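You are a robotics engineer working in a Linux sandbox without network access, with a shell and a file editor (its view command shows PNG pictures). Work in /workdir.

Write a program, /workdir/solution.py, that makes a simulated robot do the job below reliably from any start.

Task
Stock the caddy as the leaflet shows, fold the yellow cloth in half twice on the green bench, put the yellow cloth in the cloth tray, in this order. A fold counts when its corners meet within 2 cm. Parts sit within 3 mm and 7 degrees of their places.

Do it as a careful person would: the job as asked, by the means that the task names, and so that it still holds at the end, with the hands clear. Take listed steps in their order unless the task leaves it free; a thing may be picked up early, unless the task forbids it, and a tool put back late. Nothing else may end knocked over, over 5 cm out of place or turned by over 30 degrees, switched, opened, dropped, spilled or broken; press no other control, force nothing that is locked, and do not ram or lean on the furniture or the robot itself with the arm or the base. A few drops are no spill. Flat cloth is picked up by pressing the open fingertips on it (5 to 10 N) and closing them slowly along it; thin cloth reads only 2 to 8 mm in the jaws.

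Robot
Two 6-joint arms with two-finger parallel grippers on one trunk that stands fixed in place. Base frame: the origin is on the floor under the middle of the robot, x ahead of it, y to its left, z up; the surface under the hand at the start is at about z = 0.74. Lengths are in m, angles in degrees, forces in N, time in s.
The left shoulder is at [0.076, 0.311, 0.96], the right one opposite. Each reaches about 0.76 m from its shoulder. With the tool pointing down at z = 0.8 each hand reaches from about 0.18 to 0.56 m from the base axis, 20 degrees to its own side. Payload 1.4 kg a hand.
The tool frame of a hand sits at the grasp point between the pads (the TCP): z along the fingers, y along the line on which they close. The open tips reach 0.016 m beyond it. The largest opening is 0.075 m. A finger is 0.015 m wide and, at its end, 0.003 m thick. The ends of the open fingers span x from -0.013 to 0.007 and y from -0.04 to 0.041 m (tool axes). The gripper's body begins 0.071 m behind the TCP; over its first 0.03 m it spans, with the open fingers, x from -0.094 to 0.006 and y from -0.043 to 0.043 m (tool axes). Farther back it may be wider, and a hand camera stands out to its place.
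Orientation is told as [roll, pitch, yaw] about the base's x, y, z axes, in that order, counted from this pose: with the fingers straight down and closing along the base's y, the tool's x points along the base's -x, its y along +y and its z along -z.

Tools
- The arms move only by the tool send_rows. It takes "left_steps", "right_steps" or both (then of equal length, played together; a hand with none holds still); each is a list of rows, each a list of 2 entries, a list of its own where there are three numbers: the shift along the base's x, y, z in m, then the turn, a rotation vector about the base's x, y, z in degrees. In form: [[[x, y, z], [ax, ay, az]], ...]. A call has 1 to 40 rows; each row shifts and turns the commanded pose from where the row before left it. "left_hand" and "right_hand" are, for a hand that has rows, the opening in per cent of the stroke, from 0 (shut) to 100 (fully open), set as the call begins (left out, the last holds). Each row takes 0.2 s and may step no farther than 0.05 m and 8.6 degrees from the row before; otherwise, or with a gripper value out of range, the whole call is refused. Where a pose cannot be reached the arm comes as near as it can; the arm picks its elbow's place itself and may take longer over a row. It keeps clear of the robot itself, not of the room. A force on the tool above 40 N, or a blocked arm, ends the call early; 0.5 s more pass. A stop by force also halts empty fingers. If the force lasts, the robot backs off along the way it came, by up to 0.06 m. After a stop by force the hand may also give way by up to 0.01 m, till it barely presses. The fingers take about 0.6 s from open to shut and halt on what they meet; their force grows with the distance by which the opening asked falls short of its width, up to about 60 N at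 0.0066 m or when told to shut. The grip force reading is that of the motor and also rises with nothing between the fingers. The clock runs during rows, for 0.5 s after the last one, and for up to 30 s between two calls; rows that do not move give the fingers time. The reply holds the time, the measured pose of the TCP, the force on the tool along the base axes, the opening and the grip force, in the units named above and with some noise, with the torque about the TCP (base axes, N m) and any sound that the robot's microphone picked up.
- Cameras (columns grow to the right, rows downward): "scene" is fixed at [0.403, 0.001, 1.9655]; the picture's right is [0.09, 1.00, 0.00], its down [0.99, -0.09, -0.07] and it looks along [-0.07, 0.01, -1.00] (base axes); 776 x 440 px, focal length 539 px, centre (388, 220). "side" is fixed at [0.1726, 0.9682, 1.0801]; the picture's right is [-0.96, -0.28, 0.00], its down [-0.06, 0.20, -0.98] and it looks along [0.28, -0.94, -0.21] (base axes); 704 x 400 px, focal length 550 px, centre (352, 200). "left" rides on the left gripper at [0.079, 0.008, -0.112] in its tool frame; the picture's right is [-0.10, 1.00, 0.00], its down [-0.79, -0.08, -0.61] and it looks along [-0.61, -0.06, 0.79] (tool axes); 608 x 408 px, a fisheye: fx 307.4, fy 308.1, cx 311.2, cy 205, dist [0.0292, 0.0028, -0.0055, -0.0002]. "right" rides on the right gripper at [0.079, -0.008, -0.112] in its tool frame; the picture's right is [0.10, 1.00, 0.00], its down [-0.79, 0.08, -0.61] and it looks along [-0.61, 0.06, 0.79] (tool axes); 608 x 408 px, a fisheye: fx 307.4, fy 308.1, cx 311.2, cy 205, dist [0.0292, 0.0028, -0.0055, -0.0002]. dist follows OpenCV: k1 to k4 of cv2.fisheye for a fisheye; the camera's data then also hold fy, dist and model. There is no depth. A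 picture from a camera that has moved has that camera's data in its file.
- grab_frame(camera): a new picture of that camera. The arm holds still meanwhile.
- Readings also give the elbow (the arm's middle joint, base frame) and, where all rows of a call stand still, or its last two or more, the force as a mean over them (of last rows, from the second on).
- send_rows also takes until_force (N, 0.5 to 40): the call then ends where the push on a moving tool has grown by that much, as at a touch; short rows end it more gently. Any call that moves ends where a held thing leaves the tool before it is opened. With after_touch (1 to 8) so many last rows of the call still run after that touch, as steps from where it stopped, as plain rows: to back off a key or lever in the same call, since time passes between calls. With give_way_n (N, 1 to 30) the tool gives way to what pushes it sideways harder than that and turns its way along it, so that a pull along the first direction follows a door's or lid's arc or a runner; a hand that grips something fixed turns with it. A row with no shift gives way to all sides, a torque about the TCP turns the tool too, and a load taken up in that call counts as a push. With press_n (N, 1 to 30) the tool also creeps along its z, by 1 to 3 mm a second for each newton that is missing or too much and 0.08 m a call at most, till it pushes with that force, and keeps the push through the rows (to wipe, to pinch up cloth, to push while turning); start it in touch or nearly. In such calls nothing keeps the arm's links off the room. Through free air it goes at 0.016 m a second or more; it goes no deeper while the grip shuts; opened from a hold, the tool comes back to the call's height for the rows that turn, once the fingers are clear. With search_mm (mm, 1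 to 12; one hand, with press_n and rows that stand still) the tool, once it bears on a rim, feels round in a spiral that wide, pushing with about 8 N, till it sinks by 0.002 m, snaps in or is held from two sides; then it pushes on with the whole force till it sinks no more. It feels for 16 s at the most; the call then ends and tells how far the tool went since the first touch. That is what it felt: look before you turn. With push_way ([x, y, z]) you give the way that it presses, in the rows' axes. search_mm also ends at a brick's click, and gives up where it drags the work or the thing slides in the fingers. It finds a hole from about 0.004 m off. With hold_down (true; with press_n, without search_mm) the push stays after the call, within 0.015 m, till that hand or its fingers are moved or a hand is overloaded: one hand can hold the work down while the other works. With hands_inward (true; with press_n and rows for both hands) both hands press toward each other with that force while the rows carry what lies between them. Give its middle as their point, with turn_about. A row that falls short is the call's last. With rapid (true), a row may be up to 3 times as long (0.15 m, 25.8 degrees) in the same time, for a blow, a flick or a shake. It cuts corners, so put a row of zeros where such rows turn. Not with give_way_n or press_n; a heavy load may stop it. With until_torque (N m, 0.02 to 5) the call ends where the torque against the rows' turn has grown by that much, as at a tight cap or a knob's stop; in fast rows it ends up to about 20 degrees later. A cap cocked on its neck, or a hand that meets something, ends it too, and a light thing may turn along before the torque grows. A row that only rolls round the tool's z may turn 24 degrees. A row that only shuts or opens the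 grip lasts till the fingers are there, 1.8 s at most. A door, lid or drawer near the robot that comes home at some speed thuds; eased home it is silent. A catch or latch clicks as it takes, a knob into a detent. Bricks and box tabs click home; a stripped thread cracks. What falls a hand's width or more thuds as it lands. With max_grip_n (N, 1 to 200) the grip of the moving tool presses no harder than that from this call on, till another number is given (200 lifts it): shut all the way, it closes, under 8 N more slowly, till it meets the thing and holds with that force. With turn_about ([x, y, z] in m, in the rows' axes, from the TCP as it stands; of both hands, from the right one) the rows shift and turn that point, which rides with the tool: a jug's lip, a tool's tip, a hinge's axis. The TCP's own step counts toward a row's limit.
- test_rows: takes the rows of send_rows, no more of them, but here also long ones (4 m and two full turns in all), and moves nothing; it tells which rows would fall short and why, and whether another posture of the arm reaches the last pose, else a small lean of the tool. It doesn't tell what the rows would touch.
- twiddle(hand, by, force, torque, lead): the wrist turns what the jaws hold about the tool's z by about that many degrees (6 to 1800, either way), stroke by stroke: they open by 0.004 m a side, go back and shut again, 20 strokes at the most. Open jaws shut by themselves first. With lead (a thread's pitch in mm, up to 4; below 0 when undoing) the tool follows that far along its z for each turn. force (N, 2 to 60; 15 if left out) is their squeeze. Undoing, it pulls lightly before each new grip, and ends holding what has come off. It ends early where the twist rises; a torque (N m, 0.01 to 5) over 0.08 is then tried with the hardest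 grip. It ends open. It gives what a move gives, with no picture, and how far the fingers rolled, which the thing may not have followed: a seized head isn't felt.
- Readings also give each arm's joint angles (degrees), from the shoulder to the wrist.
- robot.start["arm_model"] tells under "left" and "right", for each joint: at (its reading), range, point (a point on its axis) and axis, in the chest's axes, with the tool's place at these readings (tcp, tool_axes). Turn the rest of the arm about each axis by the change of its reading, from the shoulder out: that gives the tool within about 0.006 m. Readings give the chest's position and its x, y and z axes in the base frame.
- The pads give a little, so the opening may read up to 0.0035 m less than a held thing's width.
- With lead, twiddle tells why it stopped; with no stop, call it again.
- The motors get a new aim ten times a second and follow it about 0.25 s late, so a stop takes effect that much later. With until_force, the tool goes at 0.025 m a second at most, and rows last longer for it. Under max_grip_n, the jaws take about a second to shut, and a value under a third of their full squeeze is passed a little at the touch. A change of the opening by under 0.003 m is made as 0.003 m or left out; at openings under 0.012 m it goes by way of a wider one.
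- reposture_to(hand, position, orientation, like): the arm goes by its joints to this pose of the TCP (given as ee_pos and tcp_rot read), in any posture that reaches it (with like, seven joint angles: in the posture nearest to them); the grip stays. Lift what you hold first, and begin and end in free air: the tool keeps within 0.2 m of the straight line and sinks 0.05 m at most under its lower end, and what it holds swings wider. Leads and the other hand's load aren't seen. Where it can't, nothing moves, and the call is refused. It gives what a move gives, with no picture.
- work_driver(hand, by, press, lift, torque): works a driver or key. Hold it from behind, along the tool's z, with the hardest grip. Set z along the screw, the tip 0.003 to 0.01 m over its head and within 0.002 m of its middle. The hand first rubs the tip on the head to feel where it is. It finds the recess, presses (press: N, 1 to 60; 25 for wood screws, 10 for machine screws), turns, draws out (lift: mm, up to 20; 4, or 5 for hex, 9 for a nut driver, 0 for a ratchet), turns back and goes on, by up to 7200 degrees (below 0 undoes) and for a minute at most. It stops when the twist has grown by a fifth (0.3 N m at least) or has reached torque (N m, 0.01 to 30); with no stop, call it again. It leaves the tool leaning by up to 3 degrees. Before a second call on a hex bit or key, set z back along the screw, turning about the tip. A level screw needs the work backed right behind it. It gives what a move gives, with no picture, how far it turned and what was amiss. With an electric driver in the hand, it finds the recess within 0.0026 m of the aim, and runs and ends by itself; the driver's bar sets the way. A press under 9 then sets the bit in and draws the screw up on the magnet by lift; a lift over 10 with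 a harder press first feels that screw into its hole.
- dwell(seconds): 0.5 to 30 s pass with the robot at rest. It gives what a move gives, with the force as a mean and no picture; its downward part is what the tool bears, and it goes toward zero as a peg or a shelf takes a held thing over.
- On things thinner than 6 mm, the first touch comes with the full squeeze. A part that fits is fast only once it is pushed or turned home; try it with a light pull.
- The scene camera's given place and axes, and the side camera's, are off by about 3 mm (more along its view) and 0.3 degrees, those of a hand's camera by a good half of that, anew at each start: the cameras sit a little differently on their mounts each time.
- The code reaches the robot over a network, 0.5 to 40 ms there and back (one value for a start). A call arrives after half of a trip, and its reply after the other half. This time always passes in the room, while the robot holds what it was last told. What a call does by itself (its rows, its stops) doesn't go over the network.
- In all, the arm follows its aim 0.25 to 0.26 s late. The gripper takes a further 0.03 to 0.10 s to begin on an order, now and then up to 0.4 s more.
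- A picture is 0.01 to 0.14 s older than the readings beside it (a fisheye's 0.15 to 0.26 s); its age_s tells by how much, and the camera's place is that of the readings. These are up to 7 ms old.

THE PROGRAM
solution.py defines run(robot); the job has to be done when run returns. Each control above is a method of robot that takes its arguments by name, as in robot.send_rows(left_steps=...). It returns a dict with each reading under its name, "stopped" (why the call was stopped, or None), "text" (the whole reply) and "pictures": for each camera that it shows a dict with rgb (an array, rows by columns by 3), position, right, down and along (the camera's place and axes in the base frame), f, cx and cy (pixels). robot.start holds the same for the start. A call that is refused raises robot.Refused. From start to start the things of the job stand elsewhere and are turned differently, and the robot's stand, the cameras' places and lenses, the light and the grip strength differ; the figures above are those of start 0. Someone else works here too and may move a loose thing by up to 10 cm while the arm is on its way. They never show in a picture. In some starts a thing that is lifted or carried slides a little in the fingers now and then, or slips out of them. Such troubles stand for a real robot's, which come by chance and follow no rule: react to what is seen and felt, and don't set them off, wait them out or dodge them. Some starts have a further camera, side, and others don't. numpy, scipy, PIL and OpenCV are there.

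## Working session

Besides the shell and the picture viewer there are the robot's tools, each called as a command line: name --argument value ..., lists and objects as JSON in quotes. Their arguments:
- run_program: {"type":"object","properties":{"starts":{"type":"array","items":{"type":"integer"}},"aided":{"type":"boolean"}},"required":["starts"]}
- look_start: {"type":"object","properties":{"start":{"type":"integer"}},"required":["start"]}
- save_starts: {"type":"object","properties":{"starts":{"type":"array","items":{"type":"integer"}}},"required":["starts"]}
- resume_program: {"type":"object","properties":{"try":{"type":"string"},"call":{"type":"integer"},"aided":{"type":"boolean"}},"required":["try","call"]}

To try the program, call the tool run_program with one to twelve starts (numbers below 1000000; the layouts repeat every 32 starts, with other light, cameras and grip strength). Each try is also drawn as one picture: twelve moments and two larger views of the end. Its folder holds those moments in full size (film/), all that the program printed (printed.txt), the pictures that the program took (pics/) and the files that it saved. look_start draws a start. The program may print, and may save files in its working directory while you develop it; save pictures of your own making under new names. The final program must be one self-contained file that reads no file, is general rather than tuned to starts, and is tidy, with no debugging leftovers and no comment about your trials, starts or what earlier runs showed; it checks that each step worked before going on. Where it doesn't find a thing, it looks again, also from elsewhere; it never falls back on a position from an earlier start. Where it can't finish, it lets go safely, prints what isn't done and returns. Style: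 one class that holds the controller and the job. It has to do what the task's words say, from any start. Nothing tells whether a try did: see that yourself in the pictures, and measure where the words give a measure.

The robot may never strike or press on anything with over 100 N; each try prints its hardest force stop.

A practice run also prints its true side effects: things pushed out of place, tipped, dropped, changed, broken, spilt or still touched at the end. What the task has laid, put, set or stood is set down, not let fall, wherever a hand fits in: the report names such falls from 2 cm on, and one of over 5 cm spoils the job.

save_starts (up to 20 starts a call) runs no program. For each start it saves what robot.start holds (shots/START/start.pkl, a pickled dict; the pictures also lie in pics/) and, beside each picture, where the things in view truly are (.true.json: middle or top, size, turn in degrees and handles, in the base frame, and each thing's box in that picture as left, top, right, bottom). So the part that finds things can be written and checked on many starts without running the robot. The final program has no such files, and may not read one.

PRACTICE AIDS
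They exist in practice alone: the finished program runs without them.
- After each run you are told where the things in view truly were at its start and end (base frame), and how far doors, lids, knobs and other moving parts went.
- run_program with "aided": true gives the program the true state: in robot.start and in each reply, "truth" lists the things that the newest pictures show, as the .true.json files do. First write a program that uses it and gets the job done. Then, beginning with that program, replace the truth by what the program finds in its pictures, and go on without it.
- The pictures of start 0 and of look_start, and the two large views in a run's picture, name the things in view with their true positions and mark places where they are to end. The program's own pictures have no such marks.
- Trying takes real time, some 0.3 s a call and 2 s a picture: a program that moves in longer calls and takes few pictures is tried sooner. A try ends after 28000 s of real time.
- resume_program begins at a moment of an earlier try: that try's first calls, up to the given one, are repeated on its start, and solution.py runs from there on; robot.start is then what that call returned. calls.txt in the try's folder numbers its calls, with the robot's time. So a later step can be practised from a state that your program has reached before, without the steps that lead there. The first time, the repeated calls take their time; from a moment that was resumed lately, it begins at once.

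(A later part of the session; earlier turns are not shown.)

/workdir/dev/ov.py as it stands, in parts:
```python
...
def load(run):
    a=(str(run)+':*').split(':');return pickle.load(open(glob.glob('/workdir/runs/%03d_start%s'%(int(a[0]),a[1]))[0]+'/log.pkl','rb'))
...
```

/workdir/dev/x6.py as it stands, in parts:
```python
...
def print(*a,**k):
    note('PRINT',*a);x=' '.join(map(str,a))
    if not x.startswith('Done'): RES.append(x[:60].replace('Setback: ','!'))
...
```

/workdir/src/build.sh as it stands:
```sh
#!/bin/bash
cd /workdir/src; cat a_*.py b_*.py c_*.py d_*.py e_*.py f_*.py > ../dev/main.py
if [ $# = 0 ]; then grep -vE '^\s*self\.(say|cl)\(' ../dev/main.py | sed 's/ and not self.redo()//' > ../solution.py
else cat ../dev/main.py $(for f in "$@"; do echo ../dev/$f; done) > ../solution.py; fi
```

```bash
cd /workdir/dev; cat dbg.py x6.py xa.py v_.py; cat tab6.py; cat ../src/f_main.py; ls ../runs | tail -5
```

```text
import pickle,time,traceback
np.set_printoptions(precision=1,suppress=True,linewidth=220)
TN={'caddy':'caddy','tray':'cloth tray','tissue pack':'blue tissue pack','dropper bottle':'dropper bottle','air blower':'red air blower','finger cot jar':'finger cot jar','swab tube':'swab tube','inspection torch':'purple inspection torch'}
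LOG=[]
_print=print
def note(*a): LOG.append(' '.join(map(str,a)))
def print(*a,**k): note('PRINT',*a);_print(*[str(x)[:150] for x in a])
class Tap:
    def __init__(s,robot): s.r=robot;s.start=robot.start;s.Refused=robot.Refused;s.log=[('start',{},robot.start)];s.truth={};s.time=0;s.n=0
    def __getattr__(s,k):
        def f(**kw):
            r=getattr(s.r,k)(**kw);s.log.append((k,kw,r));s.time=r.get('time',s.time);s.n+=1
            for t in r.get('truth') or []:
                if t['name']!='cloth tray' or 'top' in t: s.truth[t['name']]=t
            if k!='test_rows':
                ex=[l for l in r['text'].split('\n') if k!='grab_frame' and (not l.startswith(('left_','right_','chest','time','left joints','right joints')))]
                if ex or r['stopped']: note('    TEXT',k,r['stopped'],ex)
            return r
        return f
class Dbg(Job):
    def say(s,*a): note('[%d %.0f]'%(s.robot.n,s.robot.time),*a)
    def accept(s,name,f):
        Job.accept(s,name,f)
        if f is not None: s.notes.append('%s%s %.2f/%.2f/%.1f'%(name[:3],'' if name in s.view.seen else '!',f.edges,f.quality,f.surprise))
    notes=[]
    def look(s,camera):
        s.notes=[];t=time.time();r=Job.look(s,camera);s.say('look',camera,'%.1fs'%(time.time()-t),'; '.join(s.notes))
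        s.robot.log.append(('state',dict(camera=camera,eye=s.eye(camera),frames={n:s.frame(n) for n in [*HANDS,*s.things]},seen=r,leaflet=s.leaflet,gap={h:s.arms[h].gap for h in HANDS},parents={n:t.parent for n,t in s.things.items()}),None));return r
    def find(s,name,*a,**k):
        s.notes=[];r=Job.find(s,name,*a,**k);s.say('find',name,a,k,r,s.frame(name)[:3,3]*1000 if r else '',s.notes);return r
    def follow(s,paths,**kw):
        Job.follow(s,paths,**kw)
        if VERBOSE: s.say('  move',*['%s %s err %s'%(h,s.frame(h)[:3,3]*1000,(s.frame(h)[:3,3]-forward(h,p[-1])[:3,3])*1000) for h,p in paths.items()])
    def terr(s,n):
        t=s.robot.truth.get(TN[n])
        if t is None: return None
        return (apply(s.frame(n),KINDS[n].height/2*UP)-t.get('centre',t.get('top')))*1000
VERBOSE=False
def run(robot):
    tap=Tap(robot);j=Dbg(tap)
    try: experiment(j)
    except Exception as e: note(traceback.format_exc());_print('EXC',repr(e)[:200])
    finally: pickle.dump(tap.log,open('log.pkl','wb'));open('log.txt','w').write('\n'.join(LOG)+'\n')
SHOW=False
def cl(j,tag,*cams):
    if cams:
        for c in (cams if tag in('pinched','undone') else cams[:1] if SHOW else ()): j.robot.grab_frame(camera=c)
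    t=j.robot.truth.get('yellow cloth')
    if t is None: return
    c=np.array(t['own_corners'])*1000
    ex=[]
    if tag in('touch','pinched','raised'):
        for h in HANDS if j.folds<2 else cams:
            tip=apply(j.frame(h),TIP)*1000;y=j.frame(h)[:3,1]
            ex+=[h[0],tip.round().astype(int).tolist(),'roll %.1f'%(y[2]/DEG),'d',((c-tip)@y).round().astype(int).tolist()]
    j.say('CLOTH',tag,c.round().astype(int).tolist(),*ex,'top',t.get('top_z'))
    r=lambda v:v.round().astype(int).tolist()
    ctr=np.array(t['centre'])*1000
    if tag=='survey' and j.folds==1:
        R=rot_z(bearing(ctr-c.mean(0)));note('F1',r((c[0]-c[3])@R),r((c[1]-c[2])@R))
    if tag in('FOLD2','TRAY','LAUNCH'): RES.append('%s %d'%(tag,max(norm(a-b) for a in c for b in c)))
    if j.folds==2 or tag=='FOLD2':
        R=rot_z(bearing(ctr-c.mean(0))+np.pi/4)
        note('  S',tag,[r((x-c.mean(0))@R) for x in c],round(max(norm(a-b) for a in c for b in c)),'top',t.get('top_z'))
    return c
Dbg.cl=cl
def wrapm(name):
    f=getattr(Job,name)
    def g(s,*a,**k):
        t=time.time()
        try: r=f(s,*a,**k)
        except RuntimeError as e: s.say('<<',name,a[:1],'FAILED',e);raise
        if name=='route': s.say('== route',a[0],'tilt %.0f'%(np.arccos(-r.grasp[2,2])/DEG),None if r.seat is None else r.seat[:3,3]*1000,'%.1fs'%(time.time()-t))
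        else: s.say('<<',name,a[:1],r,'gap %.1f'%(1000*s.arms['left'].gap))
        return r
    setattr(Dbg,name,g)
for n in ('route','pick','insert','set_down','regain','search_for','let_go','trace'): wrapm(n)
_ch=Dbg.check_hold
def ch(s,n):
    r=_ch(s,n);e=apply(inv(s.socket(n)),s.frame(n)[:3,3])*1000
    if norm(e)<60: s.say('     at',n,e,'tip %.1f'%(np.arccos(min(1,s.frame(n)[2,2]))/DEG),'F',s.arms['left'].force)
    return r
Dbg.check_hold=ch

VAR={};RES=[]
def redo(s):
    r=P['redo'] and s.folds==1
    if r: P['redo']-=1
    return r
Dbg.redo=redo
_ins=Dbg.insert
def ins(s,name):
    if P.get('drop')==name[:3]:
        P['drop']=None;F=s.frame('left');s.move({'left':shifted(F,.01*UP)@pose(rotation=rot_y(-24*DEG))});s.grip({'left':STROKE},rows=4);s.move({'left':shifted(s.frame('left'),.04*UP)});raise RuntimeError('TEST drop')
    s.bias=np.array(P.pop('off')[1:]+(0,))*MM if P.get('off',[0])[0]==name[:3] else 0*UP
    try: return _ins(s,name)
    finally: s.bias=0*UP
Dbg.insert=ins;Dbg.bias=0*UP
Dbg.socket=lambda s,n:Job.socket(s,n)@pose(s.bias)
def sock(j):
    T=j.robot.truth;out=[]
    if 'caddy' not in T or 'caddy' not in j.things: return
    c=T['caddy'];y=bearing(j.frame('caddy')[:,0]);R=rot_z(y+wrap(c['yaw']*DEG-y,np.pi/2))
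    for n,k in ITEMS.items():
        t=T.get(TN[n],{});d=(np.array(t.get('centre',t.get('top',[0]*3)))-c['centre'])@R*1000
        e=norm(d[:2]-k.socket);z=t.get('foot_top_z',[0])[0]*1000-750.5
        if e>3.5 or abs(z)>2.5 or t.get('tilt',0)>6: out.append('%s %.0f z%.0f t%s'%(n[:3],e,z,t.get('tilt')))
    RES.append('SOCK '+(' '.join(out) or 'ok'))
def sc(s):
    try:
        if P.get('skip'):
            s.look_from_above()
            for side in (.3,-.3): s.peer('left',s.frame('caddy')[:3,3],side)
        else: Job.stock_caddy(s)
    finally:
        if not P.get('skip'): sock(s)
        if P.get('only'): note(traceback.format_exc());raise KeyboardInterrupt
Dbg.stock_caddy=sc
def print(*a,**k):
    note('PRINT',*a);x=' '.join(map(str,a))
    if not x.startswith('Done'): RES.append(x[:60].replace('Setback: ','!'))
def experiment(j):
    k=min(VAR,key=lambda k:norm(j.scene_pose[:3,3]-k),default=None)
    V=VAR[k] if k is not None and norm(j.scene_pose[:3,3]-k)<1e-3 else {};P.update(V);note('VAR',V);ITEMS['air blower'].squeeze=P.get('sq',ITEMS['air blower'].squeeze)
    try: j.work()
    except KeyboardInterrupt: pass
    finally: _print(*RES,'t%.0f'%j.robot.time);note('RES',*RES)

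def sc(s):
    if not P.get('skip'):
        try: Job.stock_caddy(s)
        finally: sock(s)
    else:
        s.look_from_above()
        for side in (.45,0,-.45): s.peer('left',s.frame('caddy')[:3,3],side)
        s.peer('left',s.frame('air blower' if 'air blower' in s.things else 'caddy')[:3,3])
Dbg.stock_caddy=sc
def stow(s):
    if P.get('stop'): s.cl('FOLD2');raise KeyboardInterrupt
    Job.stow_cloth(s)
Dbg.stow_cloth=stow
def experiment(j):
    V=VARS[int(j.scene_pose[0,3]*1e6+j.scene_pose[1,3]*1e6)%len(VARS)];P.update(V);note('VAR',V);RES.append(V.get('name',''))
    try: j.work()
    except KeyboardInterrupt: pass
    finally: _print(*RES,'t%.0f'%j.robot.time);note('RES',*RES)
B=dict(skip=1,stop=1,inset=((0.014, 0.014), (0.021, 0.024)))
T0=(0.016,0.016);L0=(0.005,0.005)
VARS=[dict(B,name='F',tent=(T0,(0.013,0.028)),lift=(L0,(0.003,0.007))),
      dict(B,name='G',tent=(T0,(0.024,0.028)),lift=(L0,(0.0035,0.007)),firm=(200,15)),
      dict(B,name='H',tent=(T0,(0.0,0.028)),lift=(L0,(0.002,0.007)))]
import re,sys,glob,ast,numpy as np
from numpy.linalg import norm
for d in [d for r in sys.argv[1:] for d in sorted(glob.glob('/workdir/runs/%03d_*'%int(r)))]:
    A=open(d+'/log.txt').read().split('\n')
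    k=[i for i,l in enumerate(A) if 'PLAN ' in l];e=next((i for i,l in enumerate(A) if 'CLOTH FOLD2' in l),len(A));L=A[max(k[-1:]+[0]):e+1];g=lambda p:[l for l in L if p in l]
    C=lambda t,i=0:np.array(ast.literal_eval(re.search(r'\[\[.*?\]\]',g('CLOTH '+t)[i]).group(0)),float)
    c0=C('touch');u=(c0[1]-c0[0]);u[2]=0;u/=norm(u);v=np.cross([0,0,1],u);R=np.c_[u,v];out=d.split('_start')[0][-3:]+':'+d.split('start')[1]
    name=re.search(r"'name': '([^']+)'",A[0]);out+=' %-4s'%(name.group(1) if name else '')
    for t in('tent','eased','soft','pinched'):
        if not g('CLOTH '+t): continue
        m=(C(t)-c0)@R;out+=' %s %2.0f %2.0f (%2.0f %2.0f)'%(t[0],m[3,0],-m[2,0],(m[0]-m[3]).sum(),(m[1]-m[2])@(-1,1))
    out+=' z %s'%(C('lifted')[[3,0,1,2],2]-740).astype(int)
    out+=' g '+' '.join(re.findall(r'firm ([\d.]+)',g('PINCH left')[0]))
    for t in('FOLD2',):
        c=C(t);m=(c-c[3])@R;out+=' %s %3.0f,%3.0f %3.0f,%3.0f %3.0f,%3.0f'%(t[0],*m[0],*m[1],*m[2])
    print(out,'=%d'%max(norm(a-b) for a in c for b in c))

    # ---- the whole job

    def hands_off(self):
        """Opens both hands from the cloth and lifts them. An item in the left hand stays there."""
        for hand, arm in self.arms.items():
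            if not self.children(hand):
                self.grip({hand: max(arm.gap, 0.03)}, rows=3)
            if self.frame(hand)[2, 3] < TABLE + 0.12:
                self.rise([hand])

    def attempt(self, step, *arguments):
        """Does a step. If it goes wrong, frees the hands and gives what the trouble was."""
        try:
            step(*arguments)
        except (RuntimeError, self.robot.Refused) as trouble:
            print(f"Setback: {trouble}.")
            with contextlib.suppress(RuntimeError, self.robot.Refused):
                self.hands_off()
            return trouble

    def work(self):
        for hand in HANDS:
            self.take_aim(hand)
        for title, step in (("stock the caddy", self.stock_caddy), ("fold the cloth in half twice", self.fold_cloth),
                            ("put the cloth in its tray", self.stow_cloth)):
            trouble = self.attempt(step)
            print(f"Not done: {title}; {trouble}." if trouble else f"Done: {title}.")
        self.attempt(self.park, *HANDS)


def run(robot):
    Job(robot).work()
045_start455
045_start477
045_start483
045_start487
045_start509
```

```bash
cd /workdir/dev; python tab6.py 44 45; cd ../runs; for r in $(ls | cut -c1-3 | sort -u); do echo "$r: $(cat ${r}_*/log.txt 2>/dev/null | grep -h '^VAR' | sort | uniq -c | sort -rn | cut -c6-130 | head -4 | tr '\n' '|')"; done | cut -c1-420
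```

```text
044:353 E    t 31 24 ( 0  0) p 33 28 ( 1 -8) z [32 33 14 36] g 3.8 3.5 F   7,  2  32,-17  11, -2 =36
044:354 E    t 27 26 (-1  1) p 30 30 ( 0 -9) z [35 35 17 43] g 4.0 3.0 F   2,  0  27,-10   5,  4 =29
044:355 E    t 28 27 (-1 -1) p 27 29 (-2 -15) z [34 34 21 40] g 3.9 3.0 F   1,  0  25,-14   7, -1 =28
044:359 E    t 25 28 ( 0  0) p 28 29 ( 1 -8) z [33 34 15 38] g 3.4 4.2 F   1,  4  25,-19   6, -2 =34
044:362 E    t 23 31 ( 0 -1) p 25 35 ( 1 -2) z [32 34 27 38] g 3.9 5.7 F  15, -0  28,-15  21, -6 =31
044:371 E    t 29 26 ( 0 -4) p 26 30 (-9 -14) z [26 13 19 34] g 3.2 3.5 F  17, -9  18,-11   4,  4 =21
044:381 E    t 26 26 ( 1 -2) p 25 33 ( 1  1) z [35 38 34 42] g 4.2 3.6 F  -1,  5   7, -2   4,  2 =10
044:387 E    t 24 31 ( 0 -1) p 23 34 (-8  1) z [36 20 40 44] g 4.3 3.8 F  24,-14   7, -3   8, -2 =28
044:391 E    t 26 31 (-2 -0) p 32 42 ( 4 -16) z [42 46 26 46] g 4.0 3.1 F   3,  8  27, -3   8,  8 =27
044:394 E    t 26 30 ( 0 -1) p 28 33 ( 1 -1) z [32 32 31 39] g 4.6 3.0 F   3, 13   9,  4   3,  9 =13
044:403 E    t 27 27 ( 1  0) p 37 23 ( 0 -7) z [24 27  7 30] g 3.4 3.6 F   1,  3  27, -4   6, 13 =27
044:413 E    t 27 27 ( 0 -1) p 26 31 ( 0 -9) z [34 32 23 42] g 3.4 3.4 F   3,  3  17, -4   1,  9 =20
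045:417 G    t 30 26 ( 1 -3) e 30 26 ( 1 -3) s 30 26 ( 1 -3) p 58 30 (-14 -14) z [47 43 29 47] g 4.1 4.9 F   8,  3  24, 18  11, 17 =30
045:418 H    t 26 28 ( 1 -1) e 31 27 (-5  0) s 30 27 (-5 -1) p 32 29 (-6  0) z [33 18 41 45] g 3.4 3.7 F  20,-10   0,  2   1,  4 =24
045:419 H    t 28 25 (-1  0) e 31 24 (-5  0) s 32 24 (-6  0) p 33 26 (-10 -1) z [39 19 41 44] g 3.4 3.6 F  23,-14   9,  1   9,  1 =26
045:423 H    t 34 33 (-1  0) e 34 32 (-1  0) s 34 31 (-1 -1) p 33 31 (-1  0) z [33 33 35 40] g 4.4 3.4 F   8,  1  10, -2   8, -1 =10
045:445 H    t 30 24 ( 0 -2) e 30 23 ( 0 -4) s 30 21 ( 0 -6) p 34 23 ( 0 -9) z [36 39 24 44] g 4.6 3.6 F   1,  2  18, -9   0,  3 =22
045:449 G    t 30 25 (-2 -4) e 29 25 (-1 -3) s 26 27 (-2 -4) p 28 31 (-1 -13) z [31 32 22 40] g 4.2 11.4 F   6,  3  20, -3   7, 10 =20
045:451 H    t 31 29 (-1  1) e 30 26 (-1  1) s 30 23 ( 0  1) p 36 28 ( 0 -3) z [42 46 35 49] g 5.0 3.4 F   4,  1  19,-20   9, -8 =27
045:455 H    t 28 27 ( 1  1) e 34 28 ( 0  0) s 35 27 ( 0 -1) p 40 29 (-0 -1) z [35 35 27 40] g 4.6 3.4 F   6,  6  18,-11   7,  3 =21
045:477 H    t 30 23 ( 0 -1) e 30 25 ( 0 -5) s 30 24 ( 0 -4) p 33 26 ( 0 -9) z [33 33 23 42] g 4.7 3.4 F   2,  3  18, -6   3,  7 =19
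045:483 G    t 27 29 ( 1 -1) e 28 29 ( 1  0) s 30 34 ( 2 -2) p 30 34 ( 2 -2) z [34 35 29 44] g 4.5 4.0 F   7,  1  18, -3   5, 14 =21
045:487 G    t 25 27 (-2  0) e 25 28 (-1 -2) s 26 32 ( 0 -11) p 26 32 ( 0 -11) z [38 38 27 46] g 4.0 3.8 F   7, -0  21,-11   4,  1 =24
045:509 F    t 27 27 ( 0 -2) e 27 28 ( 0 -6) s 29 26 ( 0 -5) p 33 30 ( 0 -12) z [36 37 20 42] g 4.2 6.5 F  11,  5  34,  1  16, 16 =34
003: 
004: 
005: 
006: 
007: 
008: 
009: 
010: 
011: 
012: 
013: 
014: 
015: 
016: 
017: 
019: 
020: 
021: 
022: 
023: 
024: 
025: 
026: 
027:  3 VAR {}| 2 VAR {'w': (0.045, 0.055, 0.05), 't': (0.002, 0.0055, 0.006)}| 2 VAR {'sweep': ((0.05, -0.002, 0.025), (0.05, -0.004, 0.02), 0), 'low': (0.009, 0.015, 0.012)}| 2 VAR {'sweep': ((0.05, -0.002, 0.025), (0.05, -0.004, 0.02), 0), 'low': (0.009, 0.015, 0.012), 'w': (0.045, 0.055, 0.05), '|
028:  2 VAR {'w': (0.045, 0.045, 0.045), 'f': (7, 7, 10), 'g': (7.5, 7.5, 25), 'at': 0.074}| 2 VAR {'w': (0.04, 0.05, 0.045), 'f': (14, 16, 10), 'g': (25, 25, 25), 'at': 0.074}| 1 VAR {'w': (0.05, 0.072, 0.045), 'f': (10, 14, 10), 'g': (25, 7.5, 25)}| 1 VAR {'w': (0.05, 0.072, 0.045), 'f': (10, 14, 10), 'g': (25, 7.5, 25), 'high': 0.11}|
029:  1 VAR {'ways': ((-1,), (-1,))}| 1 VAR {'ways': ((-1,), (-1,)), 'w': (0.045, 0.055, 0.032), 'deep': 0.008}| 1 VAR {'ways': ((-1,), (-1,)), 'roll': (25, 35), 'drag': (0.02, 0.03)}| 1 VAR {'ways': ((-1,), (-1,)), 'roll': (25, 35), 'drag': (0.02, 0.03), 'w': (0.045, 0.055, 0.032), 'deep': 0.008}|
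030:  1 VAR {}| 1 VAR {'relief': (None, (0.033, 0.25), None)}| 1 VAR {'relief': (None, (0.033, 0.25), None), 'holds': ((90, 0.012, 0.05),)}| 1 VAR {'relief': (None, (0.033, 0.25), None), 'holds': ((90, 0.012, 0.025),)}|
032:  1 VAR {'steps': ((0.036, 0.026, 0.017, 0.01), (0.034, 0.022, 0.012), ()), 'show': True}| 1 VAR {'steps': ((0.036, 0.026, 0.017, 0.01), (0.034, 0.022, 0.012), ()), 'show': True, 'w': (0.046, 0.046, 0.034), 'deep': | 1 VAR {'steps': ((0.036, 0.026, 0.017, 0.01), (0.034, 0.022, 0.012), ()), 'show': True, 'deep': 0.025}| 1 VAR {'steps': ((0.014,), (0.017,), ()), 'relief': (0.25, 0.25, None), 'shut': (0.001, 0.0015,
033:  3 VAR {}| 3 VAR {'diag': True, 'deep': 0.028}| 3 VAR {'deep': 0.03, 'scoop': (62, 55)}| 3 VAR {'deep': 0.012}|
034:  4 VAR {}| 3 VAR {'scoop': (30,), 'deep': 0.002, 'sweep': (0.05, 0.05, 0.05)}| 3 VAR {'deep': 0.01, 'sweep': (0.09, 0.09, 0.06)}| 2 VAR {'spot': -0.1, 'spread': (0.03, 0.03), 'deep': 0.01}|
035:  3 VAR {}| 3 VAR {'w': (0.04, 0.04), 'tent': (0.012, 0.016), 'lift': (0.004, 0.006), 'even': 0.02}| 3 VAR {'tent': (0, 0), 'vee': 0.018, 'deep': 0.032}| 3 VAR {'lift': (0.008, 0.01), 'even': 0.024, 'deep': 0.02}|
036:  3 VAR {}| 3 VAR {'high': 0.036}| 2 VAR {'high': 0.07, 'roll3': (45, 30, 15)}| 2 VAR {'edge': 0}|
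037:  6 VAR {'tent': (0.016, 0.027), 'inset': ((0.014, 0.014), (0.018, 0.024))}| 6 VAR {'tent': (0.016, 0.027), 'inset': ((0.014, 0.014), (0.018, 0.008))}|
038:  1 VAR {'name': 'R', 'redo': 1}| 1 VAR {'name': 'R', 'redo': 1, 'off': ('fin', 0, 3)}| 1 VAR {'name': 'R', 'redo': 1, 'drop': 'tis'}| 1 VAR {'name': 'R', 'redo': 1, 'drop': 'ins'}|
039:  4 VAR {'only': 1, 'sq': 17}| 3 VAR {'only': 1, 'sq': 25}| 1 VAR {'only': 1, 'sq': 25, 'off': ('tis', 2.5, 1)}| 1 VAR {'only': 1, 'sq': 25, 'off': ('air', 0, 4.5)}|
040: 
041: 12 VAR {'only': 1, 'trials': (2,)}|
042: 12 VAR {}|
043: 
044: 12 VAR {'skip': 1, 'stop': 1, 'name': 'E'}|
045:  7 VAR {'skip': 1, 'stop': 1, 'inset': ((0.014, 0.014), (0.021, 0.024)), 'name': 'H', 'tent': ((0.016, 0.016), (0.0, 0.028)),| 4 VAR {'skip': 1, 'stop': 1, 'inset': ((0.014, 0.014), (0.021, 0.024)), 'name': 'G', 'tent': ((0.016, 0.016), (0.024, 0.028)| 1 VAR {'skip': 1, 'stop': 1, 'inset': ((0.014, 0.014), (0.021, 0.024)), 'name': 'F', 'tent': ((0.016, 0.016), (0.013, 0.028)|
```

```bash
cd /workdir/dev; cat > gaps.py <<'E'
import pickle,sys,glob,numpy as np
np.set_printoptions(precision=1,suppress=True,linewidth=200)
for s in sys.argv[2:]:
    d='/workdir/runs/%03d_start%s'%(int(sys.argv[1]),s);L=pickle.load(open(d+'/log.pkl','rb'))
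    idx=[i for i,(k,kw,r) in enumerate(L) if k=='send_rows' and kw.get('max_grip_n')==5 and len(kw['left_steps'])>=10]
    i0=idx[-1];print(s)
    for k,kw,r in L[i0-2:i0+11]:
        if k!='send_rows': continue
        t=[x for x in r.get('truth') or [] if x['name']=='yellow cloth']
        print(' t%.1f'%r['time'],len(kw['left_steps']),{a:round(b) for a,b in kw.items() if 'steps' not in a},'gap %.1f %.1f'%(r['left_finger_gap']*1e3,r['right_finger_gap']*1e3),'gf',r['left_grip_force'],r['right_grip_force'],'Fz',r['left_ft_force'][2],r['right_ft_force'][2],'z %.1f %.1f'%(r['left_ee_pos'][2]*1e3-740,r['right_ee_pos'][2]*1e3-740),'top',t and t[0].get('top_z'),r['stopped'])
print(t)
E
python gaps.py 45 418 419 423 487
```

```text
418
 t140.2 14 {} gap 74.8 75.1 gf 0.1 0.1 Fz 17.2 15.9 z 17.1 18.2 top 0.753 None
 t141.7 5 {} gap 74.8 75.1 gf 0.1 0.2 Fz 16.6 15.3 z 17.0 17.3 top 0.753 None
 t148.4 12 {'max_grip_n': 5, 'left_hand': 0, 'right_hand': 37} gap 23.5 26.5 gf 4.7 1.0 Fz 14.9 16.3 z 17.0 17.4 top 0.767 None
 t150.4 5 {} gap 13.9 26.2 gf 3.7 0.2 Fz 2.9 -2.2 z 20.2 22.8 top 0.769 None
 t153.2 5 {'max_grip_n': 5, 'left_hand': 0, 'right_hand': 0} gap 13.9 5.4 gf 3.5 5.5 Fz 2.9 -0.1 z 20.1 24.2 top 0.773 None
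 t154.1 2 {'max_grip_n': 200, 'left_hand': 0, 'right_hand': 0} gap 3.4 3.7 gf 57.9 58.0 Fz 4.1 0.3 z 20.7 24.4 top 0.774 None
 t155.6 5 {} gap 3.4 3.4 gf 58.0 58.3 Fz -2.4 -2.8 z 27.5 31.9 top 0.781 None
 t157.9 9 {} gap 3.4 3.4 gf 58.1 57.9 Fz -1.9 -2.2 z 172.2 175.5 top 0.924 None
 t160.6 11 {} gap 3.4 3.4 gf 58.3 58.4 Fz 1.0 1.2 z 171.4 172.7 top 0.919 None
 t166.6 27 {} gap 3.4 3.4 gf 57.9 57.9 Fz 2.7 4.2 z 20.5 25.1 top 0.769 None
 t167.5 2 {} gap 3.4 3.4 gf 58.0 58.1 Fz 3.7 2.1 z 18.7 24.2 top 0.768 None
419
 t138.0 14 {} gap 74.5 74.9 gf 0.2 0.0 Fz 15.4 16.2 z 14.9 23.5 top 0.748 None
 t139.6 5 {} gap 74.5 74.9 gf 0.1 0.0 Fz 16.5 14.5 z 14.6 22.3 top 0.748 None
 t146.3 12 {'max_grip_n': 5, 'left_hand': 0, 'right_hand': 37} gap 23.8 26.3 gf 3.0 1.0 Fz 16.4 14.6 z 14.6 22.2 top 0.77 None
 t148.8 5 {} gap 14.9 25.7 gf 3.4 0.3 Fz 3.2 0.3 z 17.6 28.9 top 0.771 None
 t152.1 5 {'max_grip_n': 5, 'left_hand': 0, 'right_hand': 0} gap 14.9 5.0 gf 3.0 7.9 Fz 3.7 -0.2 z 17.6 29.2 top 0.771 None
 t153.0 2 {'max_grip_n': 200, 'left_hand': 0, 'right_hand': 0} gap 3.4 3.6 gf 56.3 55.3 Fz 3.4 0.0 z 18.1 29.2 top 0.772 None
 t154.4 4 {} gap 3.4 3.6 gf 55.3 56.0 Fz -0.9 -1.8 z 21.9 35.4 top 0.778 None
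 t156.8 9 {} gap 3.4 3.6 gf 55.9 56.0 Fz -1.6 -2.0 z 168.5 178.3 top 0.921 None
 t159.6 11 {} gap 3.4 3.6 gf 55.7 56.4 Fz -0.1 1.7 z 169.5 181.2 top 0.92 None
 t165.1 25 {} gap 3.4 3.4 gf 55.6 56.5 Fz 2.0 1.0 z 18.2 33.0 top 0.769 None
 t166.3 3 {} gap 3.4 3.4 gf 56.3 56.5 Fz 2.3 1.7 z 16.8 31.0 top 0.767 None
423
 t140.0 14 {} gap 75.0 75.0 gf 0.0 0.0 Fz 17.1 16.4 z 17.0 13.3 top 0.748 None
 t141.5 5 {} gap 75.0 75.0 gf 0.0 0.0 Fz 16.7 17.3 z 16.7 12.7 top 0.748 None
 t148.9 12 {'max_grip_n': 5, 'left_hand': 0, 'right_hand': 37} gap 12.2 27.4 gf 6.8 1.8 Fz 17.0 15.1 z 16.8 12.7 top 0.772 None
 t150.4 5 {} gap 7.8 27.2 gf 5.1 0.0 Fz 4.2 -2.6 z 19.9 17.4 top 0.773 None
 t153.3 5 {'max_grip_n': 5, 'left_hand': 0, 'right_hand': 0} gap 7.8 4.6 gf 4.6 6.6 Fz 3.4 -0.1 z 19.9 18.6 top 0.773 None
 t154.3 2 {'max_grip_n': 200, 'left_hand': 0, 'right_hand': 0} gap 4.4 3.4 gf 49.0 56.3 Fz 3.5 -0.8 z 20.3 18.8 top 0.774 None
 t155.8 5 {} gap 4.2 3.4 gf 49.0 55.4 Fz -2.5 -1.6 z 26.4 25.7 top 0.781 None
 t158.2 9 {} gap 4.2 3.4 gf 49.7 56.2 Fz -2.2 -1.7 z 172.0 171.6 top 0.925 None
 t161.1 12 {} gap 4.2 3.4 gf 49.2 56.1 Fz -1.1 0.8 z 168.4 168.0 top 0.921 None
 t166.7 25 {} gap 4.2 3.4 gf 48.8 55.8 Fz 1.8 2.1 z 16.3 16.1 top 0.771 None
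 t167.8 3 {} gap 4.2 3.4 gf 49.2 56.0 Fz 2.2 1.2 z 15.5 15.0 top 0.77 None
487
 t141.6 14 {} gap 74.9 74.9 gf 0.1 0.1 Fz 16.0 15.8 z 17.1 13.4 top 0.748 None
 t143.1 5 {} gap 74.9 74.9 gf 0.1 0.2 Fz 15.1 14.7 z 17.1 12.5 top 0.748 None
 t149.8 12 {'max_grip_n': 5, 'left_hand': 32, 'right_hand': 37} gap 24.3 27.4 gf 2.6 1.5 Fz 14.7 16.1 z 16.9 12.7 top 0.769 None
 t151.2 5 {} gap 23.9 27.0 gf 0.2 0.0 Fz 0.3 -0.6 z 21.0 20.5 top 0.77 stopped in row 5 (left hand): the held thing left the tool; the commanded pose is now the measured one
 t155.4 5 {'max_grip_n': 5, 'left_hand': 0, 'right_hand': 0} gap 4.4 4.2 gf 9.5 6.4 Fz -0.1 0.1 z 20.9 20.7 top 0.773 None
 t156.3 2 {'max_grip_n': 15, 'left_hand': 0, 'right_hand': 0} gap 4.0 3.8 gf 14.8 15.2 Fz 0.8 -0.8 z 21.0 20.9 top 0.773 None
 t157.5 3 {} gap 4.0 3.8 gf 15.6 14.2 Fz -0.9 -1.8 z 27.5 25.8 top 0.778 None
 t159.9 9 {} gap 4.0 3.8 gf 15.7 14.2 Fz -1.0 -1.9 z 175.1 173.3 top 0.925 None
 t162.8 12 {} gap 4.0 3.6 gf 15.3 14.9 Fz -0.1 0.4 z 173.0 172.2 top 0.925 None
[{'name': 'yellow cloth', 'centre': [0.589, -0.067, 0.848], 'corners': [[0.556, -0.134, 0.922], [0.607, -0.142, 0.785], [0.618, 0.001, 0.786], [0.584, 0.009, 0.921]], 'top_z': 0.925, 'own_corners': [[0.614, 0.001, 0.778], [0.614, -0.01, 0.767], [0.618, 0.001, 0.786], [0.599, 0.004, 0.778]], 'lies_open': 0.08}]
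```

```bash
cd /workdir/dev; cat > v_.py <<'E'
B=dict(skip=1,stop=1,inset=((0.014, 0.014), (0.015, 0.024)))
T0=(0.016,0.016);L0=(0.005,0.005)
VARS=[dict(B,name='A',w=(0.046,0.046),tent=(T0,(0.020,0.027)),lift=(L0,(0.004,0.007))),
      dict(B,name='B',w=(0.046,0.046),tent=(T0,(0.020,0.022)),lift=(L0,(0.003,0.005)),g=(5,7.5,15))]
E
cd ../src; ./build.sh dbg.py x6.py xa.py v_.py
```

```text
(no output)
```

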